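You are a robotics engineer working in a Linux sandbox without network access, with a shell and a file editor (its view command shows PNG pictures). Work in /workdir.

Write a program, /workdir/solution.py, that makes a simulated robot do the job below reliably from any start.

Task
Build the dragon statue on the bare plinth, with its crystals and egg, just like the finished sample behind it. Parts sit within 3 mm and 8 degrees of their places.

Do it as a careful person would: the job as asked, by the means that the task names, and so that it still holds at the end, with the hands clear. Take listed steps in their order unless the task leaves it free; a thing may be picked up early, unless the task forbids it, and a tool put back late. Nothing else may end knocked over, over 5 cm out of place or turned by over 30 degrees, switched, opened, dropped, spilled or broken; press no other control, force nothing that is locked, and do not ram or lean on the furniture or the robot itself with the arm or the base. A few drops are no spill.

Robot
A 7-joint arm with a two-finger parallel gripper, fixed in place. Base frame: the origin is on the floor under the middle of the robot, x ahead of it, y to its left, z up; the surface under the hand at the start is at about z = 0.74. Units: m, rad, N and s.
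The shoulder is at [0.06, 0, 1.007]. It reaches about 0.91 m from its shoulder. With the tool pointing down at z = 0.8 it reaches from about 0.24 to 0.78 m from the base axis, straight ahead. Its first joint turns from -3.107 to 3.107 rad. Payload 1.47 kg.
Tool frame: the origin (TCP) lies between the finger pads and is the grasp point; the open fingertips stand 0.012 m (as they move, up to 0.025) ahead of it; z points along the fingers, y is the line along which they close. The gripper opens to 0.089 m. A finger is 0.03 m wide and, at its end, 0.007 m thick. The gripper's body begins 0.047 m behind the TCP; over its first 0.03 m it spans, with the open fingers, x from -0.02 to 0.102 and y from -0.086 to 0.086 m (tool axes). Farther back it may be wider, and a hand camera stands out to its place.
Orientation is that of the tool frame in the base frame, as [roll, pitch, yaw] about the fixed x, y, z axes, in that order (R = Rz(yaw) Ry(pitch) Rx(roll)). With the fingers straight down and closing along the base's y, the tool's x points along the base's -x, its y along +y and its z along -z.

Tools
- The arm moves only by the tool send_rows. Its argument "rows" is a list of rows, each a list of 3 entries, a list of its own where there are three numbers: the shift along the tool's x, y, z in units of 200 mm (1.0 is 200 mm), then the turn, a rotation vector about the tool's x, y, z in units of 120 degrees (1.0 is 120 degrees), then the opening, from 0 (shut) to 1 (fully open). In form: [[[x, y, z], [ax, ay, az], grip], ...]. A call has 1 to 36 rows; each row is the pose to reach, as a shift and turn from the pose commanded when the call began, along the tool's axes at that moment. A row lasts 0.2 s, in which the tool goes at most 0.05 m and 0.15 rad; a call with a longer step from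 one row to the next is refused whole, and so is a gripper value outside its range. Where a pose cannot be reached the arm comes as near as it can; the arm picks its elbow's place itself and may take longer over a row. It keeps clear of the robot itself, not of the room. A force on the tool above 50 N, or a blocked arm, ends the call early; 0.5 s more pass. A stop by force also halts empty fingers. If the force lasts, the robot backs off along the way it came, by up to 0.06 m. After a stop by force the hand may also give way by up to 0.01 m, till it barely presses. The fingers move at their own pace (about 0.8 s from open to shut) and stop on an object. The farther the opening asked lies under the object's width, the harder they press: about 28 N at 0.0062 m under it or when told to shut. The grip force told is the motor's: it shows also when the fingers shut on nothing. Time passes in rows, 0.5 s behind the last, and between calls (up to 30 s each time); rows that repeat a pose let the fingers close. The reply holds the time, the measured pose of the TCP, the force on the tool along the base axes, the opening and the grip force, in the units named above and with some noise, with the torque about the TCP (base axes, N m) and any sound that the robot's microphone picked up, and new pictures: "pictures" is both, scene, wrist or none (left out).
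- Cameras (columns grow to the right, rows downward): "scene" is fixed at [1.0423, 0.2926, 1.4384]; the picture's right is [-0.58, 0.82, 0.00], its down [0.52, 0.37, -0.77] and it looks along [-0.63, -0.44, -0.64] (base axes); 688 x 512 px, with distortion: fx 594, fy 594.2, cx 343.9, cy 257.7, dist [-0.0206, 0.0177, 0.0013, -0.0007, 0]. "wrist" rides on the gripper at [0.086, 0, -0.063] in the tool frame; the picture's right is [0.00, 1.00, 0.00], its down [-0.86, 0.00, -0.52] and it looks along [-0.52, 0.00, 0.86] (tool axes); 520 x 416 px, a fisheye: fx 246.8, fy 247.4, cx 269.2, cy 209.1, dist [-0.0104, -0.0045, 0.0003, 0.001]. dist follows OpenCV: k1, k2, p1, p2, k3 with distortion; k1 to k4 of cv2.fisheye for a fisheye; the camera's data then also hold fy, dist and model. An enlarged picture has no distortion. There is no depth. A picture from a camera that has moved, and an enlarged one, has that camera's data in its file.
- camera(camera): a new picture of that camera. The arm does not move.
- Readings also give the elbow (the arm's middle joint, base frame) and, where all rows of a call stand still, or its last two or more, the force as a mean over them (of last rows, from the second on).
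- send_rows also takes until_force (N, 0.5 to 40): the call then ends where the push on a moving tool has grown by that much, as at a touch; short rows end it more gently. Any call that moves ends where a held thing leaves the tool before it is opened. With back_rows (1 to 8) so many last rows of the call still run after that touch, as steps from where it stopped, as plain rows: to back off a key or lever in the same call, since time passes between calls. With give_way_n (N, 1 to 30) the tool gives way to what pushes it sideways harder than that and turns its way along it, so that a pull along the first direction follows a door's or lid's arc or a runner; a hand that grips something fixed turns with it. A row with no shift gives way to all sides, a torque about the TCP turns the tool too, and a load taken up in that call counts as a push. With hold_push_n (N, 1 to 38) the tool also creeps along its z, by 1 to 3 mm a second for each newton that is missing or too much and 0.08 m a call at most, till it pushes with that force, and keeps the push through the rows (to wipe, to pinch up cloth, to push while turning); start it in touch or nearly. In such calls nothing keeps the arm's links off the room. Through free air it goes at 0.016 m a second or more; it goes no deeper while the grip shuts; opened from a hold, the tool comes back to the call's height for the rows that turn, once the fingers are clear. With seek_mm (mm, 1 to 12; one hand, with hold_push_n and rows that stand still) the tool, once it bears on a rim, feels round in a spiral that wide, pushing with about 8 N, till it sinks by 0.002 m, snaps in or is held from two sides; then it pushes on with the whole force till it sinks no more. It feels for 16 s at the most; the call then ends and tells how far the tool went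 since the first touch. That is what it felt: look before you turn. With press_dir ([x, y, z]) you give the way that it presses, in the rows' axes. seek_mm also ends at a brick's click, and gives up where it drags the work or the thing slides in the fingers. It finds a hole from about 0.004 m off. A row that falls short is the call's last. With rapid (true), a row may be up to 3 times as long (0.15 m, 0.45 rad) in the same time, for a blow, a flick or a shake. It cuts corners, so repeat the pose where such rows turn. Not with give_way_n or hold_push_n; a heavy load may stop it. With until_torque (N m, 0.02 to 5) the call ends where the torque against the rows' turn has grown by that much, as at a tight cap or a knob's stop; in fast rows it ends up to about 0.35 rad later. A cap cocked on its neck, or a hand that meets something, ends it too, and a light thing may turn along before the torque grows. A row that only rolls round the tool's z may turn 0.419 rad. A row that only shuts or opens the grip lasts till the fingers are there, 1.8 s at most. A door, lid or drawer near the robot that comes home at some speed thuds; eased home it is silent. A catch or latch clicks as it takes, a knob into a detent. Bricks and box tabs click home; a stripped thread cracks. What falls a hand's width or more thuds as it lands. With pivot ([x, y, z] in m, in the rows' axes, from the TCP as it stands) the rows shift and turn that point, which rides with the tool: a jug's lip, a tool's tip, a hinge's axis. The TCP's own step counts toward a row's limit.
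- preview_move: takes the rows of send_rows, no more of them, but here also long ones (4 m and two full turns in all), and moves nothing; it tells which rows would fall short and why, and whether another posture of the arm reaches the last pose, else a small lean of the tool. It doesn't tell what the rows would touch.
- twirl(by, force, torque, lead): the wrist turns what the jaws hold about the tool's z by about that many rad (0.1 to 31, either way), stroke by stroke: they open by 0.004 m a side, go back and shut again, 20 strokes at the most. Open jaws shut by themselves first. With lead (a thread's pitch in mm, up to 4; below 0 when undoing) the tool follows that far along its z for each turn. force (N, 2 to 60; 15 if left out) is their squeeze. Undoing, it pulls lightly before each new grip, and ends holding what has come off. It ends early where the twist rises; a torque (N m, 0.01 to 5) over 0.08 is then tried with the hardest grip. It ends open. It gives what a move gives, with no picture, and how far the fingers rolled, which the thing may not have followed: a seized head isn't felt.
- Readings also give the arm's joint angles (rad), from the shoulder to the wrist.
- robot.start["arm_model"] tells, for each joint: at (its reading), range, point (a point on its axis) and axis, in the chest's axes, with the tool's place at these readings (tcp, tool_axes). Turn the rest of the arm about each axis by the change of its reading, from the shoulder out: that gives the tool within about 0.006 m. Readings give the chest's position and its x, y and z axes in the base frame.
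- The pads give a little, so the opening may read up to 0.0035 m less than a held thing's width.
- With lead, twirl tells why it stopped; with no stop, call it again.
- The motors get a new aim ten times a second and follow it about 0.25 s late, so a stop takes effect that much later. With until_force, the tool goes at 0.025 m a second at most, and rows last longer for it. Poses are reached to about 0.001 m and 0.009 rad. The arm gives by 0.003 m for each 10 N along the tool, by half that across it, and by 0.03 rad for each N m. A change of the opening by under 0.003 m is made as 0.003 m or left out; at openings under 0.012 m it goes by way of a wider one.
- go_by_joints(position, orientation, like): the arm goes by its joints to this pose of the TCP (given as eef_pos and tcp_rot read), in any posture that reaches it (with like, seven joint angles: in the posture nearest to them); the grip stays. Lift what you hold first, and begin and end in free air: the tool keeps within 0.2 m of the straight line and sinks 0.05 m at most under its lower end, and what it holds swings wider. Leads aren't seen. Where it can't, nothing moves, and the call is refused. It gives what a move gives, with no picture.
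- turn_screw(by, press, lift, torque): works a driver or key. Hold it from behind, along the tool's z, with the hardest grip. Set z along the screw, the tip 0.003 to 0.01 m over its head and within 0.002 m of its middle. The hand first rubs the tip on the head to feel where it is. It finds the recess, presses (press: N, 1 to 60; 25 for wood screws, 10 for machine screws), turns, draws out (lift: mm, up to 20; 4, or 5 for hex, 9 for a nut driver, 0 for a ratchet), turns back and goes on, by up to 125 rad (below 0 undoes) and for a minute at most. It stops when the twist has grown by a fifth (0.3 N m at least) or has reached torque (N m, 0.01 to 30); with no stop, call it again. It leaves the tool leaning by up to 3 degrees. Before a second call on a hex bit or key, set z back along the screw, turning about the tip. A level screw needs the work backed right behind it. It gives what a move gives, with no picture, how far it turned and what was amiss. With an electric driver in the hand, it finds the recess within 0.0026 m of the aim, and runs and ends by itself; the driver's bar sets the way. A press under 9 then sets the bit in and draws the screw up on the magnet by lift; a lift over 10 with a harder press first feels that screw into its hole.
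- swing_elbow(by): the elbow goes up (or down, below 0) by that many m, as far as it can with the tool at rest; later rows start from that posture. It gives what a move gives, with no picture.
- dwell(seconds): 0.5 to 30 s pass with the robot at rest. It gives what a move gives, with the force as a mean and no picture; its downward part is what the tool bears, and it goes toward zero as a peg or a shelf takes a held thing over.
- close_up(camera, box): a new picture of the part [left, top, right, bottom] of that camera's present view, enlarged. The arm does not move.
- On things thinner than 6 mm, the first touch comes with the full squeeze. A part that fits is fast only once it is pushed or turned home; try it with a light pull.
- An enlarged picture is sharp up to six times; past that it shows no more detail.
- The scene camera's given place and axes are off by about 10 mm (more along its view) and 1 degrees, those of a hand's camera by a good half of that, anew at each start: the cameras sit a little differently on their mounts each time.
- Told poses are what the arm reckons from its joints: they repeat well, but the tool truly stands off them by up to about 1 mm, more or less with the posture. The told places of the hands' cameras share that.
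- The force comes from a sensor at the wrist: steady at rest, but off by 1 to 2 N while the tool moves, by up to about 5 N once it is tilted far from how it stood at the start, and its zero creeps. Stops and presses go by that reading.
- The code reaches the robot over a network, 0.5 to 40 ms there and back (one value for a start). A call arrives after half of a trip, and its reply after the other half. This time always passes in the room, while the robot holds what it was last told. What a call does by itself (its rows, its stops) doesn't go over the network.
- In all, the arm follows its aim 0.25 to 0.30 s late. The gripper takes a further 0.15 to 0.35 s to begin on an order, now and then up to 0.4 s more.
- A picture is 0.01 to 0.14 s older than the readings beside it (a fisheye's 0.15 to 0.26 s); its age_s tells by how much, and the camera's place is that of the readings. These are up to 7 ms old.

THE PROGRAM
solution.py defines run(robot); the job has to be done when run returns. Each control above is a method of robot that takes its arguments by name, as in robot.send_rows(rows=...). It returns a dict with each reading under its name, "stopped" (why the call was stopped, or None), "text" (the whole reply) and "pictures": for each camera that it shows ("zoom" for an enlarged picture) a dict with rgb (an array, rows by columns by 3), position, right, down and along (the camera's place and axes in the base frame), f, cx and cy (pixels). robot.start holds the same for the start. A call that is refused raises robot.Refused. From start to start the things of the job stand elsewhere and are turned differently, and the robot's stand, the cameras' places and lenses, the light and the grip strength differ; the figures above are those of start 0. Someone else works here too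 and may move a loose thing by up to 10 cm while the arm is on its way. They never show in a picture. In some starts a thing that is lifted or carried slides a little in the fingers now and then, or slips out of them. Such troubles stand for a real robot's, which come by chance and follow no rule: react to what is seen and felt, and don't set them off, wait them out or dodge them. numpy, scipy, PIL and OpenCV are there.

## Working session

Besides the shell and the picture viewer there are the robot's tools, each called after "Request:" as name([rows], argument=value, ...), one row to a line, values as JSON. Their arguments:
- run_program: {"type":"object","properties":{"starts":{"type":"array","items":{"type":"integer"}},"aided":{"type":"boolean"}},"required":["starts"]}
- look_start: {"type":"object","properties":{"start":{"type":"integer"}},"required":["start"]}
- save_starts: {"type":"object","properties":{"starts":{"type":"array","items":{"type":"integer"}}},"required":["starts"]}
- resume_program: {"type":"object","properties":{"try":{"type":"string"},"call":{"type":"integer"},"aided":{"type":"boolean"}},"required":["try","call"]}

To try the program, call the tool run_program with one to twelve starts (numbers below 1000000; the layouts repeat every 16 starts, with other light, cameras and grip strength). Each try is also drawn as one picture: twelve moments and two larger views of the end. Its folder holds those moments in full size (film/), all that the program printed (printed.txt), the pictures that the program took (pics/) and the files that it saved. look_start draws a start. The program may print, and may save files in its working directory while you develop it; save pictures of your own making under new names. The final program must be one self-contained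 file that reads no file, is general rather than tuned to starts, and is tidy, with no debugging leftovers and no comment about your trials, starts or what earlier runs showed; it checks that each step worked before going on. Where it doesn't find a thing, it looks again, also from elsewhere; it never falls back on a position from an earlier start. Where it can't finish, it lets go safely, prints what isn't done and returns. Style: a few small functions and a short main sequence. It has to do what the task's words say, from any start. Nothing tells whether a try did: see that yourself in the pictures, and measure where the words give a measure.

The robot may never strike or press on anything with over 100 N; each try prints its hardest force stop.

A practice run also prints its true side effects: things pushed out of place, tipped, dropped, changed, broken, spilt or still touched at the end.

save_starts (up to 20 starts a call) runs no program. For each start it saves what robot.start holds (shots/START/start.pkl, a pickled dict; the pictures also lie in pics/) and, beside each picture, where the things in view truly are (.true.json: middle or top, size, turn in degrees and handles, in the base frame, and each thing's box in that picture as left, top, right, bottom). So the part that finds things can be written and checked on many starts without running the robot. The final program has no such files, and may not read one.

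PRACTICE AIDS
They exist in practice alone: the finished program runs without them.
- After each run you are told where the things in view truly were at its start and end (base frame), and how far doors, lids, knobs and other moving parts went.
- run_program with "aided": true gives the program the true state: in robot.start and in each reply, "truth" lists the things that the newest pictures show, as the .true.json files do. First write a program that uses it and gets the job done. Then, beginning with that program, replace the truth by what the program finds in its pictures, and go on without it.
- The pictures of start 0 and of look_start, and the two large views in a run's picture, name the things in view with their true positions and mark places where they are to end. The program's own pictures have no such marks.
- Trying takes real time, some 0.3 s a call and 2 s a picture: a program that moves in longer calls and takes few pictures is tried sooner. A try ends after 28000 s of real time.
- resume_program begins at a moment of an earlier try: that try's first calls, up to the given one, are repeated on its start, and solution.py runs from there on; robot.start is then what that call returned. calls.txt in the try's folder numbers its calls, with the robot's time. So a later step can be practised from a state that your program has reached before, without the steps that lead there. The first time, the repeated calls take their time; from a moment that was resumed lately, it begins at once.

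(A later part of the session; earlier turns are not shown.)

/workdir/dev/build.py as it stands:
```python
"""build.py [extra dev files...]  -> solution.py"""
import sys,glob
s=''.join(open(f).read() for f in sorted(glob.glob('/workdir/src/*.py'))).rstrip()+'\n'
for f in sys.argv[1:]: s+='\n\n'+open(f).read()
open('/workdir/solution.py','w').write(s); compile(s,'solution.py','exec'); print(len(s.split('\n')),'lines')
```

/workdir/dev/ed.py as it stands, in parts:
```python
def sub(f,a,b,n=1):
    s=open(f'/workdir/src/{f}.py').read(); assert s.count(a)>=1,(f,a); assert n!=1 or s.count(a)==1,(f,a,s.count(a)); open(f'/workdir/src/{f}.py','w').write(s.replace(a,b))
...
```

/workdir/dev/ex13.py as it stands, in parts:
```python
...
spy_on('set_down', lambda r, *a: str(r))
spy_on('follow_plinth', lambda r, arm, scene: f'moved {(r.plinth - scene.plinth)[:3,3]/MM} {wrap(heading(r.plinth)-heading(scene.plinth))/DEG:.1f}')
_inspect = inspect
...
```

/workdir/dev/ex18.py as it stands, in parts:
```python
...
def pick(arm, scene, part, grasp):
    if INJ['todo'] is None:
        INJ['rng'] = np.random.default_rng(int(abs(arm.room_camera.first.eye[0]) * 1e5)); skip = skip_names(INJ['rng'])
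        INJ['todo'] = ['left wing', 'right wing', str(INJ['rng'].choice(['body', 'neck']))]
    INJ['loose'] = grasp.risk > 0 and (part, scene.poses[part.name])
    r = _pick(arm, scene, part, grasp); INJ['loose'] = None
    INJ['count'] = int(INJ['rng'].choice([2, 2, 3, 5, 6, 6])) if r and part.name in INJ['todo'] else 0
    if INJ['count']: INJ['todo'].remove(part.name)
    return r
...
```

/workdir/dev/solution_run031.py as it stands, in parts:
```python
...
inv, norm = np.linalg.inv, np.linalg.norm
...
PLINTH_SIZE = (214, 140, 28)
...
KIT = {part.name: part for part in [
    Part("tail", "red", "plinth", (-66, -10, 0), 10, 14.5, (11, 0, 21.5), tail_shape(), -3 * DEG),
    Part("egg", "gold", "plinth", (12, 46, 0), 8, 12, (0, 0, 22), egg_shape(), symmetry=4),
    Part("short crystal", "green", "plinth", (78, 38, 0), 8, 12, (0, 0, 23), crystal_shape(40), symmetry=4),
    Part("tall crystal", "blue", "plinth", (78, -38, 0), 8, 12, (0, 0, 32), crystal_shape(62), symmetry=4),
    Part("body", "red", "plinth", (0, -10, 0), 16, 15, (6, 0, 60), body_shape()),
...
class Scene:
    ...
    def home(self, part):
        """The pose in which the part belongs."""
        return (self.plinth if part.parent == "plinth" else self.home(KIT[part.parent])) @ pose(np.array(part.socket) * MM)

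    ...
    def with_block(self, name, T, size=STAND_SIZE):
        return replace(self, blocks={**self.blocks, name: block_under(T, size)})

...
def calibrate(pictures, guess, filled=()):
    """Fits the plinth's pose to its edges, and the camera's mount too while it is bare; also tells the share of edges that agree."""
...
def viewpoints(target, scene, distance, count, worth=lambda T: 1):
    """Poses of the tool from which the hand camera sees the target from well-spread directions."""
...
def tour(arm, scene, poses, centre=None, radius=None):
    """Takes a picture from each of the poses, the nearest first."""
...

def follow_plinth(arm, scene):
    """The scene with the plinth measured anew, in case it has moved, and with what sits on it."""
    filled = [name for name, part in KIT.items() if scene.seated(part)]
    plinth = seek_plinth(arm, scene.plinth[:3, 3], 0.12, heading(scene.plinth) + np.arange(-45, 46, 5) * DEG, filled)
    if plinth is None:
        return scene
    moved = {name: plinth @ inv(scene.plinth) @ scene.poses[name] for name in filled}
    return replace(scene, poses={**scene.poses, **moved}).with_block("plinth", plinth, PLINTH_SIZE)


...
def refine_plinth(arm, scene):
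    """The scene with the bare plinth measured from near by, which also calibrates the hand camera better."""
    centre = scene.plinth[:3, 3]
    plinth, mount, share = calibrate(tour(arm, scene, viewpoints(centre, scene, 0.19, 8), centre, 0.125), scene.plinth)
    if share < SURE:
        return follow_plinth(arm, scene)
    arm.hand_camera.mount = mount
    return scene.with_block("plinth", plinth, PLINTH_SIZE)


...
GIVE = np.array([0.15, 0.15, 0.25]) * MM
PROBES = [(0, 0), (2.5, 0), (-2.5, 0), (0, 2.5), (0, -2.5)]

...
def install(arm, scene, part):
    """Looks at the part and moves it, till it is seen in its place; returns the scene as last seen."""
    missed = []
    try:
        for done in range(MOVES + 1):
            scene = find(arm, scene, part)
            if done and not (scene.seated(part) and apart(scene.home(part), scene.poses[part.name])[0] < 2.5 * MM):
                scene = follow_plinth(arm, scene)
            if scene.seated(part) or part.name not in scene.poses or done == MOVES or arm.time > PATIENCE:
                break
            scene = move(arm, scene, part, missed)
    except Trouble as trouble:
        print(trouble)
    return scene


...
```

View /workdir/v/s134.png

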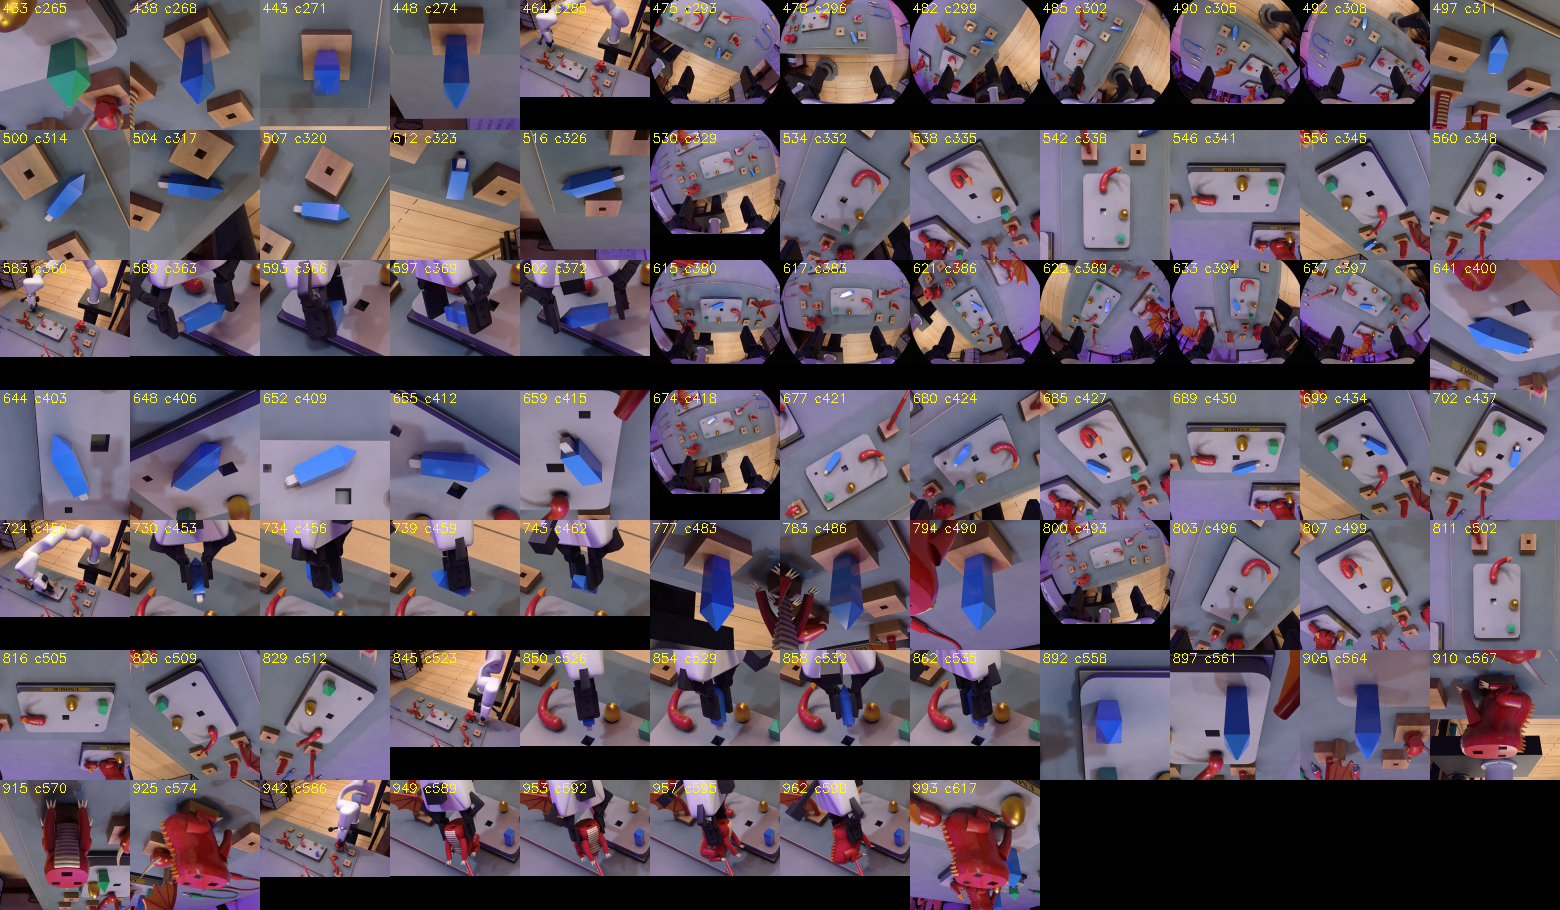

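View /workdir/v/s131.png

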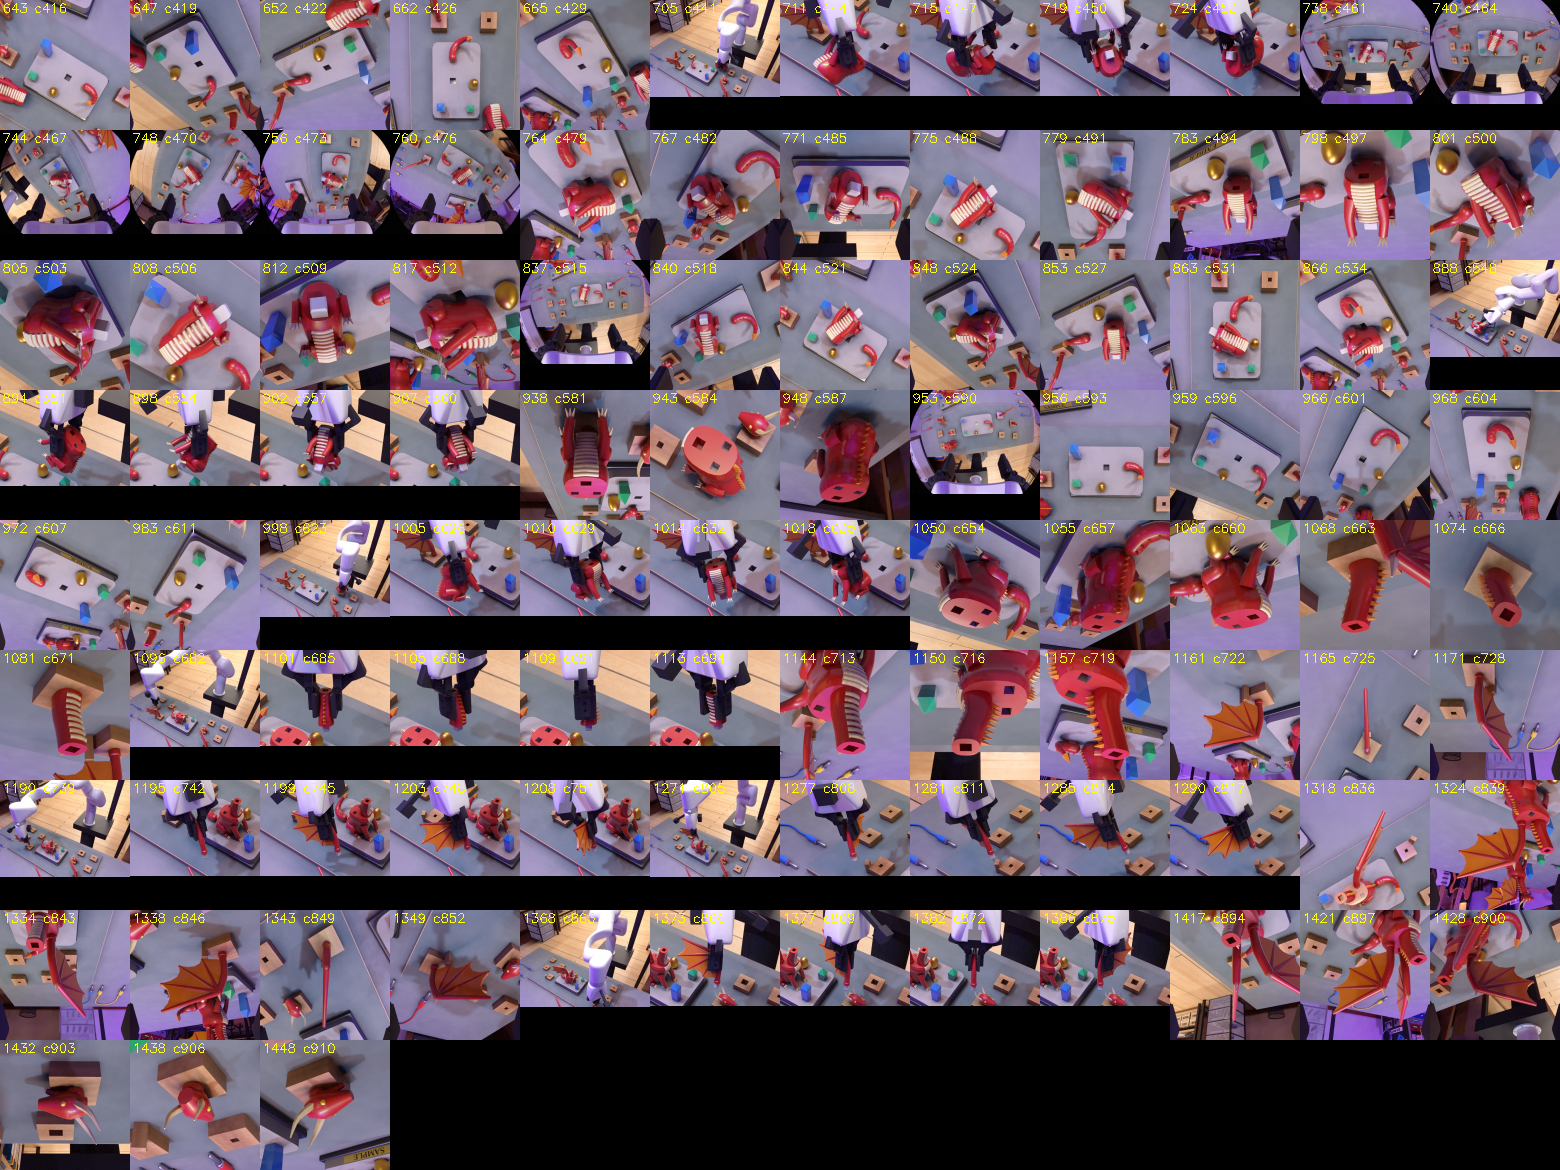

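```bash
cd /workdir; cat dev/ed.py; cat > /tmp/e1.py <<'E'
exec(open('/workdir/dev/ed.py').read())
sub('g_find','''def follow_plinth(arm, scene):
    """The scene with the plinth measured anew, in case it has moved, and with what sits on it."""''','''def follow_plinth(arm, scene, just_seen=None):
    """The scene with the plinth measured anew, in case it has moved, and with the parts that sit on it taken along."""''')
sub('g_find','''    moved = {name: plinth @ inv(scene.plinth) @ scene.poses[name] for name in filled}
    return replace(scene, poses={**scene.poses, **moved}).with_block("plinth", plinth, PLINTH_SIZE)''','''    scene = scene.with_block("plinth", plinth, PLINTH_SIZE)
    return replace(scene, poses={**scene.poses, **{name: scene.home(KIT[name]) for name in filled if name != just_seen}})''')
sub('g_find','''    """The scene with the bare plinth measured from near by, which also calibrates the hand camera better."""
    centre = scene.plinth[:3, 3]
    plinth, mount, share = calibrate(tour(arm, scene, viewpoints(centre, scene, 0.19, 8), centre, 0.125), scene.plinth)''','''    """The scene with the bare plinth measured from near and far, which also calibrates the hand camera better."""
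    centre = scene.plinth[:3, 3]
    poses = viewpoints(centre, scene, 0.19, 8) + viewpoints(centre, scene, 0.3, 5)
    plinth, mount, share = calibrate(tour(arm, scene, poses, centre, 0.125), scene.plinth)''')
sub('j_job','scene = follow_plinth(arm, scene)','scene = follow_plinth(arm, scene, part.name)')
sub('i_hand','PROBES = [(0, 0), (2.5, 0), (-2.5, 0), (0, 2.5), (0, -2.5)]','PROBES = [(0, 0), (2.5, 0), (-2.5, 0), (0, 2.5), (0, -2.5), (2.5, 2.5), (-2.5, 2.5), (-2.5, -2.5), (2.5, -2.5)]')
E
python3 /tmp/e1.py; sed -i "s/spy_on('follow_plinth', lambda r, arm, scene:/spy_on('follow_plinth', lambda r, arm, scene, *a:/" dev/ex13.py; diff -r src dev/src_run030; cat dev/t60.py; cat dev/sumy.py
```

```text
def sub(f,a,b,n=1):
    s=open(f'/workdir/src/{f}.py').read(); assert s.count(a)>=1,(f,a); assert n!=1 or s.count(a)==1,(f,a,s.count(a)); open(f'/workdir/src/{f}.py','w').write(s.replace(a,b))
def between(f,a,b,new):
    s=open(f'/workdir/src/{f}.py').read(); i=s.index(a); j=s.index(b,i) if b else len(s); open(f'/workdir/src/{f}.py','w').write(s[:i]+new+s[j:])
diff -r src/g_find.py dev/src_run030/g_find.py
35,36c35,36
< def follow_plinth(arm, scene, just_seen=None):
<     """The scene with the plinth measured anew, in case it has moved, and with the parts that sit on it taken along."""
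---
> def follow_plinth(arm, scene):
>     """The scene with the plinth measured anew, in case it has moved, and with what sits on it."""
41,42c41,42
<     scene = scene.with_block("plinth", plinth, PLINTH_SIZE)
<     return replace(scene, poses={**scene.poses, **{name: scene.home(KIT[name]) for name in filled if name != just_seen}})
---
>     moved = {name: plinth @ inv(scene.plinth) @ scene.poses[name] for name in filled}
>     return replace(scene, poses={**scene.poses, **moved}).with_block("plinth", plinth, PLINTH_SIZE)
110c110
<     """The scene with the bare plinth measured from near and far, which also calibrates the hand camera better."""
---
>     """The scene with the bare plinth measured from near by, which also calibrates the hand camera better."""
112,113c112
<     poses = viewpoints(centre, scene, 0.19, 8) + viewpoints(centre, scene, 0.3, 5)
<     plinth, mount, share = calibrate(tour(arm, scene, poses, centre, 0.125), scene.plinth)
---
>     plinth, mount, share = calibrate(tour(arm, scene, viewpoints(centre, scene, 0.19, 8), centre, 0.125), scene.plinth)
diff -r src/i_hand.py dev/src_run030/i_hand.py
4c4
< PROBES = [(0, 0), (2.5, 0), (-2.5, 0), (0, 2.5), (0, -2.5), (2.5, 2.5), (-2.5, 2.5), (-2.5, -2.5), (2.5, -2.5)]
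---
> PROBES = [(0, 0), (2.5, 0), (-2.5, 0), (0, 2.5), (0, -2.5)]
diff -r src/j_job.py dev/src_run030/j_job.py
13c13
<                 scene = follow_plinth(arm, scene, part.name)
---
>                 scene = follow_plinth(arm, scene)
exec(open("/workdir/dev/plib.py").read())
def nones(runs,names):
    for R in sorted(glob.glob('runs/'+runs)):
        last=None
        L=[l for l in open(R+'/log.txt') if ' plan ' in l or 'there is no' in l]
        run=0
        for l in L:
            run=run+1 if 'NONE' in l else 0
            if run>=4:
                k=int(l.split(' k')[-1].split()[0]); d=NS(**load(R+'/k%03d_plan.pkl'%k))
                if d.start is not None and any(n in d.part for n in names) and (last is None or apart(last,d.start)[0]>5*MM):
                    last=d.start; yield R,k,d
if __name__=='__main__':
  for R,k,d in nones(sys.argv[1],sys.argv[2].split(',')):
    part,others,T=KIT[d.part],Scene(**d.others),d.start
    print(R[-7:],k,d.part,T[:3,3]/MM,down(T),'yaw %.0f'%(heading(T)/DEG),flush=True)
    for j,G in enumerate(grasp_sets(part,T)):
        c=picking(others,part,[T],G)[0]; ok=np.flatnonzero(c<np.inf); free=np.flatnonzero(c<CRAMPED)
        fit_=[i for i in ok if fits_round(part,G[i])]
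        cr=[i for i in fit_[::max(1,len(fit_)//60)] if crowding(others,part,T,G[i],PICK_PLAY)<np.inf]
        print('   set',j,len(G),'reach',len(ok),'free',len(free),'fits',len(fit_),'uncrowded/60',len(cr),say(part,T,plan(others,part,T,G)),flush=True)
"""sumy.py run-glob part[,part]  -> one line per install"""
import sys,glob,re,numpy as np
def vec(s): return np.array(s.split(),float)
for d in sorted(glob.glob('runs/'+sys.argv[1])):
    cur=None; out=[]
    for l in open(d+'/log.txt'):
        w=l.split()
        if len(w)<2: continue
        k=w[1]; e=None
        if k=='====': cur=[d[-3:].strip('t')+' '+' '.join(w[2:-2])+' @'+w[0][:-2]+':']; out.append(cur); continue
        if cur is None: continue
        m=re.search(r'tilt ([\d.]+) \| err \[(.*?)\] true yaw \S+ tilt (\d+)',l)
        bad=m and (np.linalg.norm(vec(m[2]))>4.5 or abs(float(m[1])-float(m[3]))>8)
        sh=re.search(r' (\d\.\d\d) ',l)
        if k in('locate','identify','fit_in_hand'): e={'l':'L','i':'I','f':'H'}[k[0]]+sh[1][1:]+('t%.0f'%float(m[1]) if m and k!='fit_in_hand' and float(m[1])>5 else '')+('!' if bad else '')
        elif k=='plan':
            m=re.search(r'plan (\w+).*?lean (\d+).*?width (\d+).*?risk (\d+)',l); p=re.search(r'pick lean (\d+)',l)
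            e='NONE' if not m else (f'[{m[1]} {p[1]}>{m[2]} w{m[3]} r{m[4]}]' if p and m[4]!='0' else f'[{m[1][0]}]' if p else f'>{m[1][0]}{m[2] if int(m[2])>9 else ""}')
        elif k=='pick': e='P' if w[2]=='True' else 'Px'+w[4]
        elif k=='plug_in': e='in' if w[2]=='True' else 'inX'
        elif k=='set_down': e='down'
        elif k=='INJECT': e='DROP'
        elif k=='see_in_hand': e='GONE'
        elif k in('SHORT','REFUSED'): e=k[:3]
        elif k=='STOP': e='left' if 'left the tool' in l else 'STOP'
        elif k=='seated': e='OK' if w[2]=='True' else 'FAIL'
        elif k in('LOST','Traceback'): e=k
        if e: cur.append(e)
    for c in out:
        if any(n in c[0] for n in sys.argv[2].split(',')) and (len(sys.argv)>3 or len(c)>9 or c[-1]!='OK'):
            s=' '.join(c); print(s.replace('[g] P ','',1) if len(sys.argv)<4 else s)
```

```bash
cd /workdir; sed -e "s/INJ\['todo'\] = \['left wing', 'right wing', str(INJ\['rng'\].choice(\['body', 'neck'\]))\]/INJ['todo'] = [str(INJ['rng'].choice(['tail', 'egg'])), str(INJ['rng'].choice(['short crystal', 'tall crystal'])), 'head']/" dev/ex18.py > dev/ex19.py; grep -n "todo'\] = " dev/ex19.py; python3 dev/build.py dev/hooks.py dev/ex13.py dev/ex19.py
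```

```text
8:        INJ['todo'] = [str(INJ['rng'].choice(['tail', 'egg'])), str(INJ['rng'].choice(['short crystal', 'tall crystal'])), 'head']
1808 lines
```

Request:
run_program(starts=[140,141,142,143,144,145,146,147,148,149], aided=true)

```text
start 140: the program ran to its end; ended at 3410 s after 2199 calls; force stops 0; side effects: none; picture: runs/032_start140/film.png
truly, at the start (base frame, m): dragon body middle [0.585, 0.012, 0.803], turned -90.0 degrees; dragon tail middle [0.583, -0.369, 0.793], turned -90.0 degrees; tall crystal middle [0.58, -0.48, 0.799], turned -90.0 degrees; short crystal middle [0.68, 0.1, 0.788], turned -90.0 degrees; dragon egg middle [0.58, 0.105, 0.785], turned -90.0 degrees; right dragon wing middle [0.761, -0.396, 0.817], turned -90.0 degrees; left dragon wing middle [0.763, 0.034, 0.817], turned -90.0 degrees; dragon neck middle [0.678, -0.46, 0.792], turned 0.0 degrees; dragon head middle [0.67, -0.005, 0.79], turned -90.0 degrees
truly, at the end (base frame, m): dragon body middle [0.699, -0.188, 0.813], turned -90.0 degrees; dragon tail middle [0.683, -0.266, 0.803], turned -89.0 degrees; tall crystal middle [0.728, -0.113, 0.809], turned 180.0 degrees; short crystal middle [0.652, -0.113, 0.798], turned -90.0 degrees; dragon egg middle [0.644, -0.179, 0.795], turned -90.0 degrees; right dragon wing middle [0.736, -0.234, 0.899], turned -90.0 degrees; left dragon wing middle [0.663, -0.235, 0.899], turned -90.0 degrees; dragon neck middle [0.699, -0.168, 0.876], turned -90.0 degrees; dragon head middle [0.699, -0.156, 0.924], turned -90.0 degrees; bare dragon plinth middle [0.69, -0.19, 0.77], turned -90.0 degrees; figurine board middle [0.67, -0.19, 0.764], turned -90.0 degrees
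truly, parts that move: reel deck zero button slides from 0 (shut) to 2 (open) mm: -0 at the start, -0 to -0 on the way, -0 at the end; reel deck stop button slides from 0 (shut) to 2 (open) mm: -0 at the start, -0 to -0 on the way, -0 at the end; reel deck play button slides from 0 (shut) to 2 (open) mm: -0 at the start, -0 to -0 on the way, -0 at the end; reel deck wind button slides from 0 (shut) to 2 (open) mm: -0 at the start, -0 to -0 on the way, -0 at the end; reel deck rewind button slides from 0 (shut) to 2 (open) mm: -0 at the start, -0 to -0 on the way, -0 at the end
The statue is built.

start 141: the program ran to its end; ended at 2228 s after 1468 calls; force stops 0; side effects: none; picture: runs/032_start141/film.png
truly, at the start (base frame, m): dragon body middle [0.535, 0.012, 0.803], turned -90.0 degrees; dragon tail middle [0.533, -0.369, 0.793], turned -90.0 degrees; tall crystal middle [0.53, -0.48, 0.799], turned -90.0 degrees; short crystal middle [0.63, 0.1, 0.788], turned -90.0 degrees; dragon egg middle [0.53, 0.105, 0.785], turned -90.0 degrees; right dragon wing middle [0.712, -0.396, 0.817], turned -90.0 degrees; left dragon wing middle [0.713, 0.034, 0.817], turned -90.0 degrees; dragon neck middle [0.628, -0.46, 0.792], turned 0.0 degrees; dragon head middle [0.62, -0.004, 0.79], turned -90.0 degrees; bare dragon plinth middle [0.64, -0.19, 0.77], turned -90.0 degrees; figurine board middle [0.62, -0.19, 0.764], turned -90.0 degrees
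truly, at the end (base frame, m): dragon body middle [0.65, -0.188, 0.813], turned -90.0 degrees; dragon tail middle [0.633, -0.265, 0.803], turned -89.0 degrees; tall crystal middle [0.678, -0.112, 0.809], turned -90.0 degrees; short crystal middle [0.602, -0.112, 0.798], turned -89.0 degrees; dragon egg middle [0.594, -0.178, 0.795], turned -91.0 degrees; right dragon wing middle [0.686, -0.234, 0.899], turned -90.0 degrees; left dragon wing middle [0.613, -0.234, 0.898], turned -90.0 degrees; dragon neck middle [0.649, -0.167, 0.876], turned -90.0 degrees; dragon head middle [0.509, -0.25, 0.767], turned -66.0 degrees; bare dragon plinth middle [0.64, -0.19, 0.77], turned -90.0 degrees; figurine board middle [0.62, -0.19, 0.764], turned -90.0 degrees
truly, parts that move: reel deck wind button slides from 0 (shut) to 2 (open) mm: -0 at the start, -0 to -0 on the way, -0 at the end; reel deck rewind button slides from 0 (shut) to 2 (open) mm: -0 at the start, -0 to -0 on the way, -0 at the end; reel deck play button slides from 0 (shut) to 2 (open) mm: -0 at the start, -0 to -0 on the way, -0 at the end; reel deck stop button slides from 0 (shut) to 2 (open) mm: -0 at the start, -0 to -0 on the way, -0 at the end; reel deck zero button slides from 0 (shut) to 2 (open) mm: -0 at the start, -0 to -0 on the way, -0 at the end
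The statue is not finished: row 10 steps farther than a row can; nothing moved

start 142: the program ran to its end; ended at 3698 s after 2415 calls; force stops 0; side effects: none; picture: runs/032_start142/film.png
truly, at the start (base frame, m): dragon body middle [0.585, 0.062, 0.803], turned -90.0 degrees; dragon tail middle [0.583, -0.319, 0.793], turned -90.0 degrees; tall crystal middle [0.58, -0.43, 0.799], turned -90.0 degrees; short crystal middle [0.68, 0.15, 0.788], turned -90.0 degrees; dragon egg middle [0.58, 0.155, 0.785], turned -90.0 degrees; right dragon wing middle [0.761, -0.346, 0.817], turned -90.0 degrees; left dragon wing middle [0.764, 0.084, 0.817], turned -90.0 degrees; dragon neck middle [0.678, -0.41, 0.792], turned 0.0 degrees; dragon head middle [0.67, 0.045, 0.79], turned -90.0 degrees
truly, at the end (base frame, m): dragon body middle [0.698, -0.136, 0.813], turned -91.0 degrees; dragon tail middle [0.681, -0.214, 0.803], turned -89.0 degrees; tall crystal middle [0.727, -0.061, 0.809], turned -86.0 degrees; short crystal middle [0.651, -0.06, 0.798], turned 179.0 degrees; dragon egg middle [0.642, -0.126, 0.795], turned -90.0 degrees; right dragon wing middle [0.734, -0.183, 0.899], turned -91.0 degrees; left dragon wing middle [0.661, -0.182, 0.899], turned -91.0 degrees; dragon neck middle [0.699, -0.115, 0.876], turned -90.0 degrees; dragon head middle [0.699, -0.104, 0.924], turned -88.0 degrees; bare dragon plinth middle [0.688, -0.139, 0.77], turned -90.0 degrees; figurine board middle [0.668, -0.139, 0.764], turned -90.0 degrees; sample dragon statue middle [0.949, -0.07, 0.841], turned -105.0 degrees
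truly, parts that move: reel deck stop button slides from 0 (shut) to 2 (open) mm: -0 at the start, -0 to -0 on the way, -0 at the end; reel deck wind button slides from 0 (shut) to 2 (open) mm: -0 at the start, -0 to -0 on the way, -0 at the end; reel deck play button slides from 0 (shut) to 2 (open) mm: -0 at the start, -0 to -0 on the way, -0 at the end; reel deck rewind button slides from 0 (shut) to 2 (open) mm: -0 at the start, -0 to -0 on the way, -0 at the end; reel deck zero button slides from 0 (shut) to 2 (open) mm: -0 at the start, -0 to -0 on the way, -0 at the end
The statue is built.

start 143: the program ran to its end; ended at 1971 s after 1233 calls; force stops 0; side effects: none; picture: runs/032_start143/film.png
truly, at the start (base frame, m): dragon body middle [0.435, 0.012, 0.803], turned -90.0 degrees; dragon tail middle [0.433, -0.369, 0.793], turned -90.0 degrees; tall crystal middle [0.43, -0.48, 0.799], turned -90.0 degrees; short crystal middle [0.53, 0.1, 0.788], turned -90.0 degrees; dragon egg middle [0.43, 0.105, 0.785], turned -90.0 degrees; right dragon wing middle [0.611, -0.396, 0.817], turned -90.0 degrees; left dragon wing middle [0.613, 0.034, 0.817], turned -90.0 degrees; dragon neck middle [0.528, -0.46, 0.792], turned 0.0 degrees; dragon head middle [0.52, -0.004, 0.79], turned -90.0 degrees; reel deck stop button middle [0.466, 0.475, 0.894], slid to -0.0 (shut 0.0, open 0.002); reel deck zero button middle [0.508, 0.475, 0.894], slid to -0.0 (shut 0.0, open 0.002); reel deck play button middle [0.424, 0.475, 0.894], slid to -0.0 (shut 0.0, open 0.002); reel deck wind button middle [0.382, 0.475, 0.894], slid to -0.0 (shut 0.0, open 0.002); reel deck rewind button middle [0.34, 0.475, 0.894], slid to -0.0 (shut 0.0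, open 0.002); red patch plug middle [0.602, 0.214, 0.747], turned 180.0 degrees; red patch lead middle [0.645, 0.32, 0.743]
truly, at the end (base frame, m): dragon body middle [0.55, -0.188, 0.813], turned -90.0 degrees; dragon tail middle [0.533, -0.266, 0.803], turned -90.0 degrees; tall crystal middle [0.578, -0.113, 0.809], turned -90.0 degrees; short crystal middle [0.502, -0.113, 0.798], turned 90.0 degrees; dragon egg middle [0.494, -0.179, 0.795], turned -90.0 degrees; right dragon wing middle [0.586, -0.235, 0.899], turned -90.0 degrees; left dragon wing middle [0.513, -0.234, 0.899], turned -90.0 degrees; dragon neck middle [0.55, -0.168, 0.876], turned -90.0 degrees; dragon head middle [0.55, -0.156, 0.924], turned -92.0 degrees; bare dragon plinth middle [0.54, -0.191, 0.77], turned -90.0 degrees; figurine board middle [0.52, -0.19, 0.764], turned -90.0 degrees; sample dragon statue middle [0.782, 0.028, 0.841], turned -95.0 degrees; red patch plug middle [0.602, 0.214, 0.747], turned 180.0 degrees
truly, parts that move: reel deck stop button slides from 0 (shut) to 2 (open) mm: -0 at the start, -0 to -0 on the way, -0 at the end; reel deck zero button slides from 0 (shut) to 2 (open) mm: -0 at the start, -0 to -0 on the way, -0 at the end; reel deck play button slides from 0 (shut) to 2 (open) mm: -0 at the start, -0 to -0 on the way, -0 at the end; reel deck wind button slides from 0 (shut) to 2 (open) mm: -0 at the start, -0 to -0 on the way, -0 at the end; reel deck rewind button slides from 0 (shut) to 2 (open) mm: -0 at the start, -0 to -0 on the way, -0 at the end
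The statue is built.

start 144: the program ran to its end; ended at 2899 s after 2029 calls; force stops 0; side effects: none; picture: runs/032_start144/film.png
truly, at the start (base frame, m): dragon body middle [0.535, 0.062, 0.803], turned -90.0 degrees; dragon tail middle [0.533, -0.319, 0.793], turned -90.0 degrees; tall crystal middle [0.53, -0.43, 0.799], turned -90.0 degrees; short crystal middle [0.63, 0.15, 0.788], turned -90.0 degrees; dragon egg middle [0.53, 0.155, 0.785], turned -90.0 degrees; right dragon wing middle [0.712, -0.346, 0.817], turned -90.0 degrees; left dragon wing middle [0.713, 0.084, 0.817], turned -90.0 degrees; dragon neck middle [0.628, -0.41, 0.792], turned 0.0 degrees; dragon head middle [0.62, 0.046, 0.79], turned -90.0 degrees; bare dragon plinth middle [0.64, -0.14, 0.77], turned -90.0 degrees; figurine board middle [0.62, -0.14, 0.764], turned -90.0 degrees
truly, at the end (base frame, m): dragon body middle [0.65, -0.139, 0.813], turned -90.0 degrees; dragon tail middle [0.634, -0.217, 0.803], turned -90.0 degrees; tall crystal middle [0.678, -0.063, 0.809], turned -90.0 degrees; short crystal middle [0.616, 0.242, 0.749], turned 107.0 degrees; dragon egg middle [0.594, -0.129, 0.795], turned -90.0 degrees; right dragon wing middle [0.686, -0.185, 0.899], turned -90.0 degrees; left dragon wing middle [0.614, -0.185, 0.899], turned -90.0 degrees; dragon neck middle [0.65, -0.118, 0.876], turned -90.0 degrees; dragon head middle [0.651, -0.107, 0.924], turned -91.0 degrees; bare dragon plinth middle [0.64, -0.141, 0.77], turned -90.0 degrees; figurine board middle [0.62, -0.14, 0.764], turned -90.0 degrees
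truly, parts that move: reel deck zero button slides from 0 (shut) to 2 (open) mm: -0 at the start, -0 to -0 on the way, -0 at the end; reel deck stop button slides from 0 (shut) to 2 (open) mm: -0 at the start, -0 to -0 on the way, -0 at the end; reel deck play button slides from 0 (shut) to 2 (open) mm: -0 at the start, -0 to -0 on the way, -0 at the end; reel deck wind button slides from 0 (shut) to 2 (open) mm: -0 at the start, -0 to -0 on the way, -0 at the end; reel deck rewind button slides from 0 (shut) to 2 (open) mm: -0 at the start, -0 to -0 on the way, -0 at the end
Not in place: short crystal

start 145: the program ran to its end; ended at 2595 s after 1733 calls; force stops 0; side effects: none; picture: runs/032_start145/film.png
truly, at the start (base frame, m): dragon body middle [0.485, 0.012, 0.803], turned -90.0 degrees; dragon tail middle [0.483, -0.369, 0.793], turned -90.0 degrees; tall crystal middle [0.48, -0.48, 0.799], turned -90.0 degrees; short crystal middle [0.58, 0.1, 0.788], turned -90.0 degrees; dragon egg middle [0.48, 0.105, 0.785], turned -90.0 degrees; right dragon wing middle [0.661, -0.396, 0.817], turned -90.0 degrees; left dragon wing middle [0.663, 0.034, 0.817], turned -90.0 degrees; dragon neck middle [0.578, -0.46, 0.792], turned 0.0 degrees; dragon head middle [0.57, -0.005, 0.79], turned -90.0 degrees; bare dragon plinth middle [0.59, -0.19, 0.77], turned -90.0 degrees; figurine board middle [0.57, -0.19, 0.764], turned -90.0 degrees; red patch plug middle [0.652, 0.214, 0.747], turned 180.0 degrees; red patch plug middle [0.738, 0.214, 0.747], turned 180.0 degrees
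truly, at the end (base frame, m): dragon body middle [0.599, -0.188, 0.813], turned -90.0 degrees; dragon tail middle [0.583, -0.267, 0.803], turned -90.0 degrees; tall crystal middle [0.627, -0.112, 0.809], turned 180.0 degrees; short crystal middle [0.552, -0.112, 0.798], turned -90.0 degrees; dragon egg middle [0.543, -0.179, 0.795], turned -90.0 degrees; right dragon wing middle [0.635, -0.234, 0.899], turned -90.0 degrees; left dragon wing middle [0.563, -0.234, 0.899], turned -90.0 degrees; dragon neck middle [0.599, -0.167, 0.876], turned -90.0 degrees; dragon head middle [0.599, -0.156, 0.924], turned -90.0 degrees; bare dragon plinth middle [0.589, -0.19, 0.77], turned -90.0 degrees; figurine board middle [0.57, -0.19, 0.764], turned -90.0 degrees
truly, parts that move: reel deck zero button slides from 0 (shut) to 2 (open) mm: -0 at the start, -0 to -0 on the way, -0 at the end; reel deck stop button slides from 0 (shut) to 2 (open) mm: -0 at the start, -0 to -0 on the way, -0 at the end; reel deck wind button slides from 0 (shut) to 2 (open) mm: -0 at the start, -0 to -0 on the way, -0 at the end; reel deck play button slides from 0 (shut) to 2 (open) mm: -0 at the start, -0 to -0 on the way, -0 at the end; reel deck rewind button slides from 0 (shut) to 2 (open) mm: -0 at the start, -0 to -0 on the way, -0 at the end
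The statue is built.

start 146: the program ran to its end; ended at 2391 s after 1524 calls; force stops 0; side effects: none; picture: runs/032_start146/film.png
truly, at the start (base frame, m): dragon body middle [0.535, 0.012, 0.803], turned -90.0 degrees; dragon tail middle [0.533, -0.369, 0.793], turned -90.0 degrees; tall crystal middle [0.53, -0.48, 0.799], turned -90.0 degrees; short crystal middle [0.63, 0.1, 0.788], turned -90.0 degrees; dragon egg middle [0.53, 0.105, 0.785], turned -90.0 degrees; right dragon wing middle [0.711, -0.396, 0.817], turned -90.0 degrees; left dragon wing middle [0.713, 0.034, 0.817], turned -90.0 degrees; dragon neck middle [0.628, -0.46, 0.792], turned 0.0 degrees; dragon head middle [0.62, -0.005, 0.79], turned -90.0 degrees; bare dragon plinth middle [0.64, -0.19, 0.77], turned -90.0 degrees; figurine board middle [0.62, -0.19, 0.764], turned -90.0 degrees
truly, at the end (base frame, m): dragon body middle [0.65, -0.187, 0.813], turned -90.0 degrees; dragon tail middle [0.634, -0.265, 0.803], turned -90.0 degrees; tall crystal middle [0.679, -0.112, 0.809], turned 0.0 degrees; short crystal middle [0.602, -0.112, 0.798], turned -90.0 degrees; dragon egg middle [0.594, -0.178, 0.795], turned 0.0 degrees; right dragon wing middle [0.686, -0.234, 0.899], turned -90.0 degrees; left dragon wing middle [0.614, -0.233, 0.899], turned -90.0 degrees; dragon neck middle [0.65, -0.166, 0.876], turned -90.0 degrees; dragon head middle [0.65, -0.155, 0.924], turned -90.0 degrees; bare dragon plinth middle [0.64, -0.19, 0.77], turned -90.0 degrees; figurine board middle [0.62, -0.19, 0.764], turned -90.0 degrees; sample dragon statue middle [0.88, -0.1, 0.841], turned -90.0 degrees
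truly, parts that move: reel deck zero button slides from 0 (shut) to 2 (open) mm: -0 at the start, -0 to -0 on the way, -0 at the end; reel deck stop button slides from 0 (shut) to 2 (open) mm: -0 at the start, -0 to -0 on the way, -0 at the end; reel deck play button slides from 0 (shut) to 2 (open) mm: -0 at the start, -0 to -0 on the way, -0 at the end; reel deck wind button slides from 0 (shut) to 2 (open) mm: -0 at the start, -0 to -0 on the way, -0 at the end; reel deck rewind button slides from 0 (shut) to 2 (open) mm: -0 at the start, -0 to -0 on the way, -0 at the end
The statue is built.

start 147: the program ran to its end; ended at 2178 s after 1425 calls; force stops 0; side effects: none; picture: runs/032_start147/film.png
truly, at the start (base frame, m): dragon body middle [0.485, 0.112, 0.803], turned -90.0 degrees; dragon tail middle [0.483, -0.269, 0.793], turned -90.0 degrees; tall crystal middle [0.48, -0.38, 0.799], turned -90.0 degrees; short crystal middle [0.58, 0.2, 0.788], turned -90.0 degrees; dragon egg middle [0.48, 0.205, 0.785], turned -90.0 degrees; right dragon wing middle [0.661, -0.296, 0.817], turned -90.0 degrees; left dragon wing middle [0.664, 0.134, 0.817], turned -90.0 degrees; dragon neck middle [0.578, -0.36, 0.792], turned 0.0 degrees; dragon head middle [0.57, 0.095, 0.79], turned -90.0 degrees; bare dragon plinth middle [0.59, -0.09, 0.77], turned -90.0 degrees; figurine board middle [0.57, -0.09, 0.764], turned -90.0 degrees
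truly, at the end (base frame, m): dragon body middle [0.599, -0.088, 0.813], turned -90.0 degrees; dragon tail middle [0.583, -0.166, 0.803], turned -88.0 degrees; tall crystal middle [0.627, -0.013, 0.809], turned -90.0 degrees; short crystal middle [0.552, -0.013, 0.798], turned 0.0 degrees; dragon egg middle [0.544, -0.079, 0.795], turned -90.0 degrees; right dragon wing middle [0.636, -0.134, 0.899], turned -90.0 degrees; left dragon wing middle [0.563, -0.134, 0.899], turned -90.0 degrees; dragon neck middle [0.599, -0.067, 0.876], turned -90.0 degrees; dragon head middle [0.599, -0.056, 0.924], turned -89.0 degrees; bare dragon plinth middle [0.59, -0.09, 0.77], turned -90.0 degrees; figurine board middle [0.57, -0.09, 0.764], turned -90.0 degrees
truly, parts that move: reel deck zero button slides from 0 (shut) to 2 (open) mm: -0 at the start, -0 to -0 on the way, -0 at the end; reel deck stop button slides from 0 (shut) to 2 (open) mm: -0 at the start, -0 to -0 on the way, -0 at the end; reel deck play button slides from 0 (shut) to 2 (open) mm: -0 at the start, -0 to -0 on the way, -0 at the end; reel deck wind button slides from 0 (shut) to 2 (open) mm: -0 at the start, -0 to -0 on the way, -0 at the end; reel deck rewind button slides from 0 (shut) to 2 (open) mm: -0 at the start, -0 to -0 on the way, -0 at the end
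The statue is built.

start 148: the program ran to its end; ended at 2064 s after 1348 calls; force stops 0; side effects: none; picture: runs/032_start148/film.png
truly, at the start (base frame, m): dragon body middle [0.435, 0.062, 0.803], turned -90.0 degrees; dragon tail middle [0.433, -0.319, 0.793], turned -90.0 degrees; tall crystal middle [0.43, -0.43, 0.799], turned -90.0 degrees; short crystal middle [0.53, 0.15, 0.788], turned -90.0 degrees; dragon egg middle [0.43, 0.155, 0.785], turned -90.0 degrees; right dragon wing middle [0.611, -0.346, 0.817], turned -90.0 degrees; left dragon wing middle [0.614, 0.084, 0.817], turned -90.0 degrees; dragon neck middle [0.528, -0.41, 0.792], turned 0.0 degrees; dragon head middle [0.52, 0.046, 0.79], turned -90.0 degrees; bare dragon plinth middle [0.54, -0.14, 0.77], turned -90.0 degrees; figurine board middle [0.52, -0.14, 0.764], turned -90.0 degrees
truly, at the end (base frame, m): dragon body middle [0.551, -0.138, 0.813], turned -90.0 degrees; dragon tail middle [0.534, -0.215, 0.803], turned -90.0 degrees; tall crystal middle [0.578, -0.063, 0.809], turned -90.0 degrees; short crystal middle [0.503, -0.063, 0.798], turned 90.0 degrees; dragon egg middle [0.495, -0.129, 0.795], turned -90.0 degrees; right dragon wing middle [0.587, -0.184, 0.899], turned -90.0 degrees; left dragon wing middle [0.514, -0.184, 0.899], turned -90.0 degrees; dragon neck middle [0.551, -0.118, 0.876], turned -90.0 degrees; dragon head middle [0.551, -0.107, 0.924], turned -90.0 degrees; bare dragon plinth middle [0.54, -0.14, 0.77], turned -90.0 degrees; figurine board middle [0.52, -0.14, 0.764], turned -90.0 degrees; sample dragon statue middle [0.786, -0.042, 0.841], turned -84.0 degrees
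truly, parts that move: reel deck zero button slides from 0 (shut) to 2 (open) mm: -0 at the start, -0 to -0 on the way, -0 at the end; reel deck stop button slides from 0 (shut) to 2 (open) mm: -0 at the start, -0 to -0 on the way, -0 at the end; reel deck play button slides from 0 (shut) to 2 (open) mm: -0 at the start, -0 to -0 on the way, -0 at the end; reel deck wind button slides from 0 (shut) to 2 (open) mm: -0 at the start, -0 to -0 on the way, -0 at the end; reel deck rewind button slides from 0 (shut) to 2 (open) mm: -0 at the start, -0 to -0 on the way, -0 at the end
The statue is built.

start 149: the program ran to its end; ended at 2195 s after 1409 calls; force stops 0; side effects: none; picture: runs/032_start149/film.png
truly, at the start (base frame, m): dragon body middle [0.535, 0.012, 0.803], turned -90.0 degrees; dragon tail middle [0.533, -0.369, 0.793], turned -90.0 degrees; tall crystal middle [0.53, -0.48, 0.799], turned -90.0 degrees; short crystal middle [0.63, 0.1, 0.788], turned -90.0 degrees; dragon egg middle [0.53, 0.105, 0.785], turned -90.0 degrees; right dragon wing middle [0.712, -0.396, 0.817], turned -90.0 degrees; left dragon wing middle [0.713, 0.034, 0.817], turned -90.0 degrees; dragon neck middle [0.628, -0.46, 0.792], turned 0.0 degrees; dragon head middle [0.62, -0.004, 0.79], turned -90.0 degrees
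truly, at the end (base frame, m): dragon body middle [0.65, -0.188, 0.813], turned -91.0 degrees; dragon tail middle [0.633, -0.265, 0.803], turned -90.0 degrees; tall crystal middle [0.678, -0.112, 0.809], turned -90.0 degrees; short crystal middle [0.602, -0.112, 0.798], turned 90.0 degrees; dragon egg middle [0.594, -0.178, 0.795], turned -90.0 degrees; right dragon wing middle [0.686, -0.234, 0.899], turned -91.0 degrees; left dragon wing middle [0.613, -0.233, 0.899], turned -91.0 degrees; dragon neck middle [0.65, -0.167, 0.876], turned -91.0 degrees; dragon head middle [0.651, -0.156, 0.924], turned -91.0 degrees; bare dragon plinth middle [0.64, -0.19, 0.77], turned -90.0 degrees; figurine board middle [0.62, -0.19, 0.764], turned -90.0 degrees; sample dragon statue middle [0.904, -0.05, 0.841], turned -83.0 degrees
truly, parts that move: reel deck wind button slides from 0 (shut) to 2 (open) mm: -0 at the start, -0 to -0 on the way, -0 at the end; reel deck play button slides from 0 (shut) to 2 (open) mm: -0 at the start, -0 to -0 on the way, -0 at the end; reel deck rewind button slides from 0 (shut) to 2 (open) mm: -0 at the start, -0 to -0 on the way, -0 at the end; reel deck stop button slides from 0 (shut) to 2 (open) mm: -0 at the start, -0 to -0 on the way, -0 at the end; reel deck zero button slides from 0 (shut) to 2 (open) mm: -0 at the start, -0 to -0 on the way, -0 at the end
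The statue is built.
```

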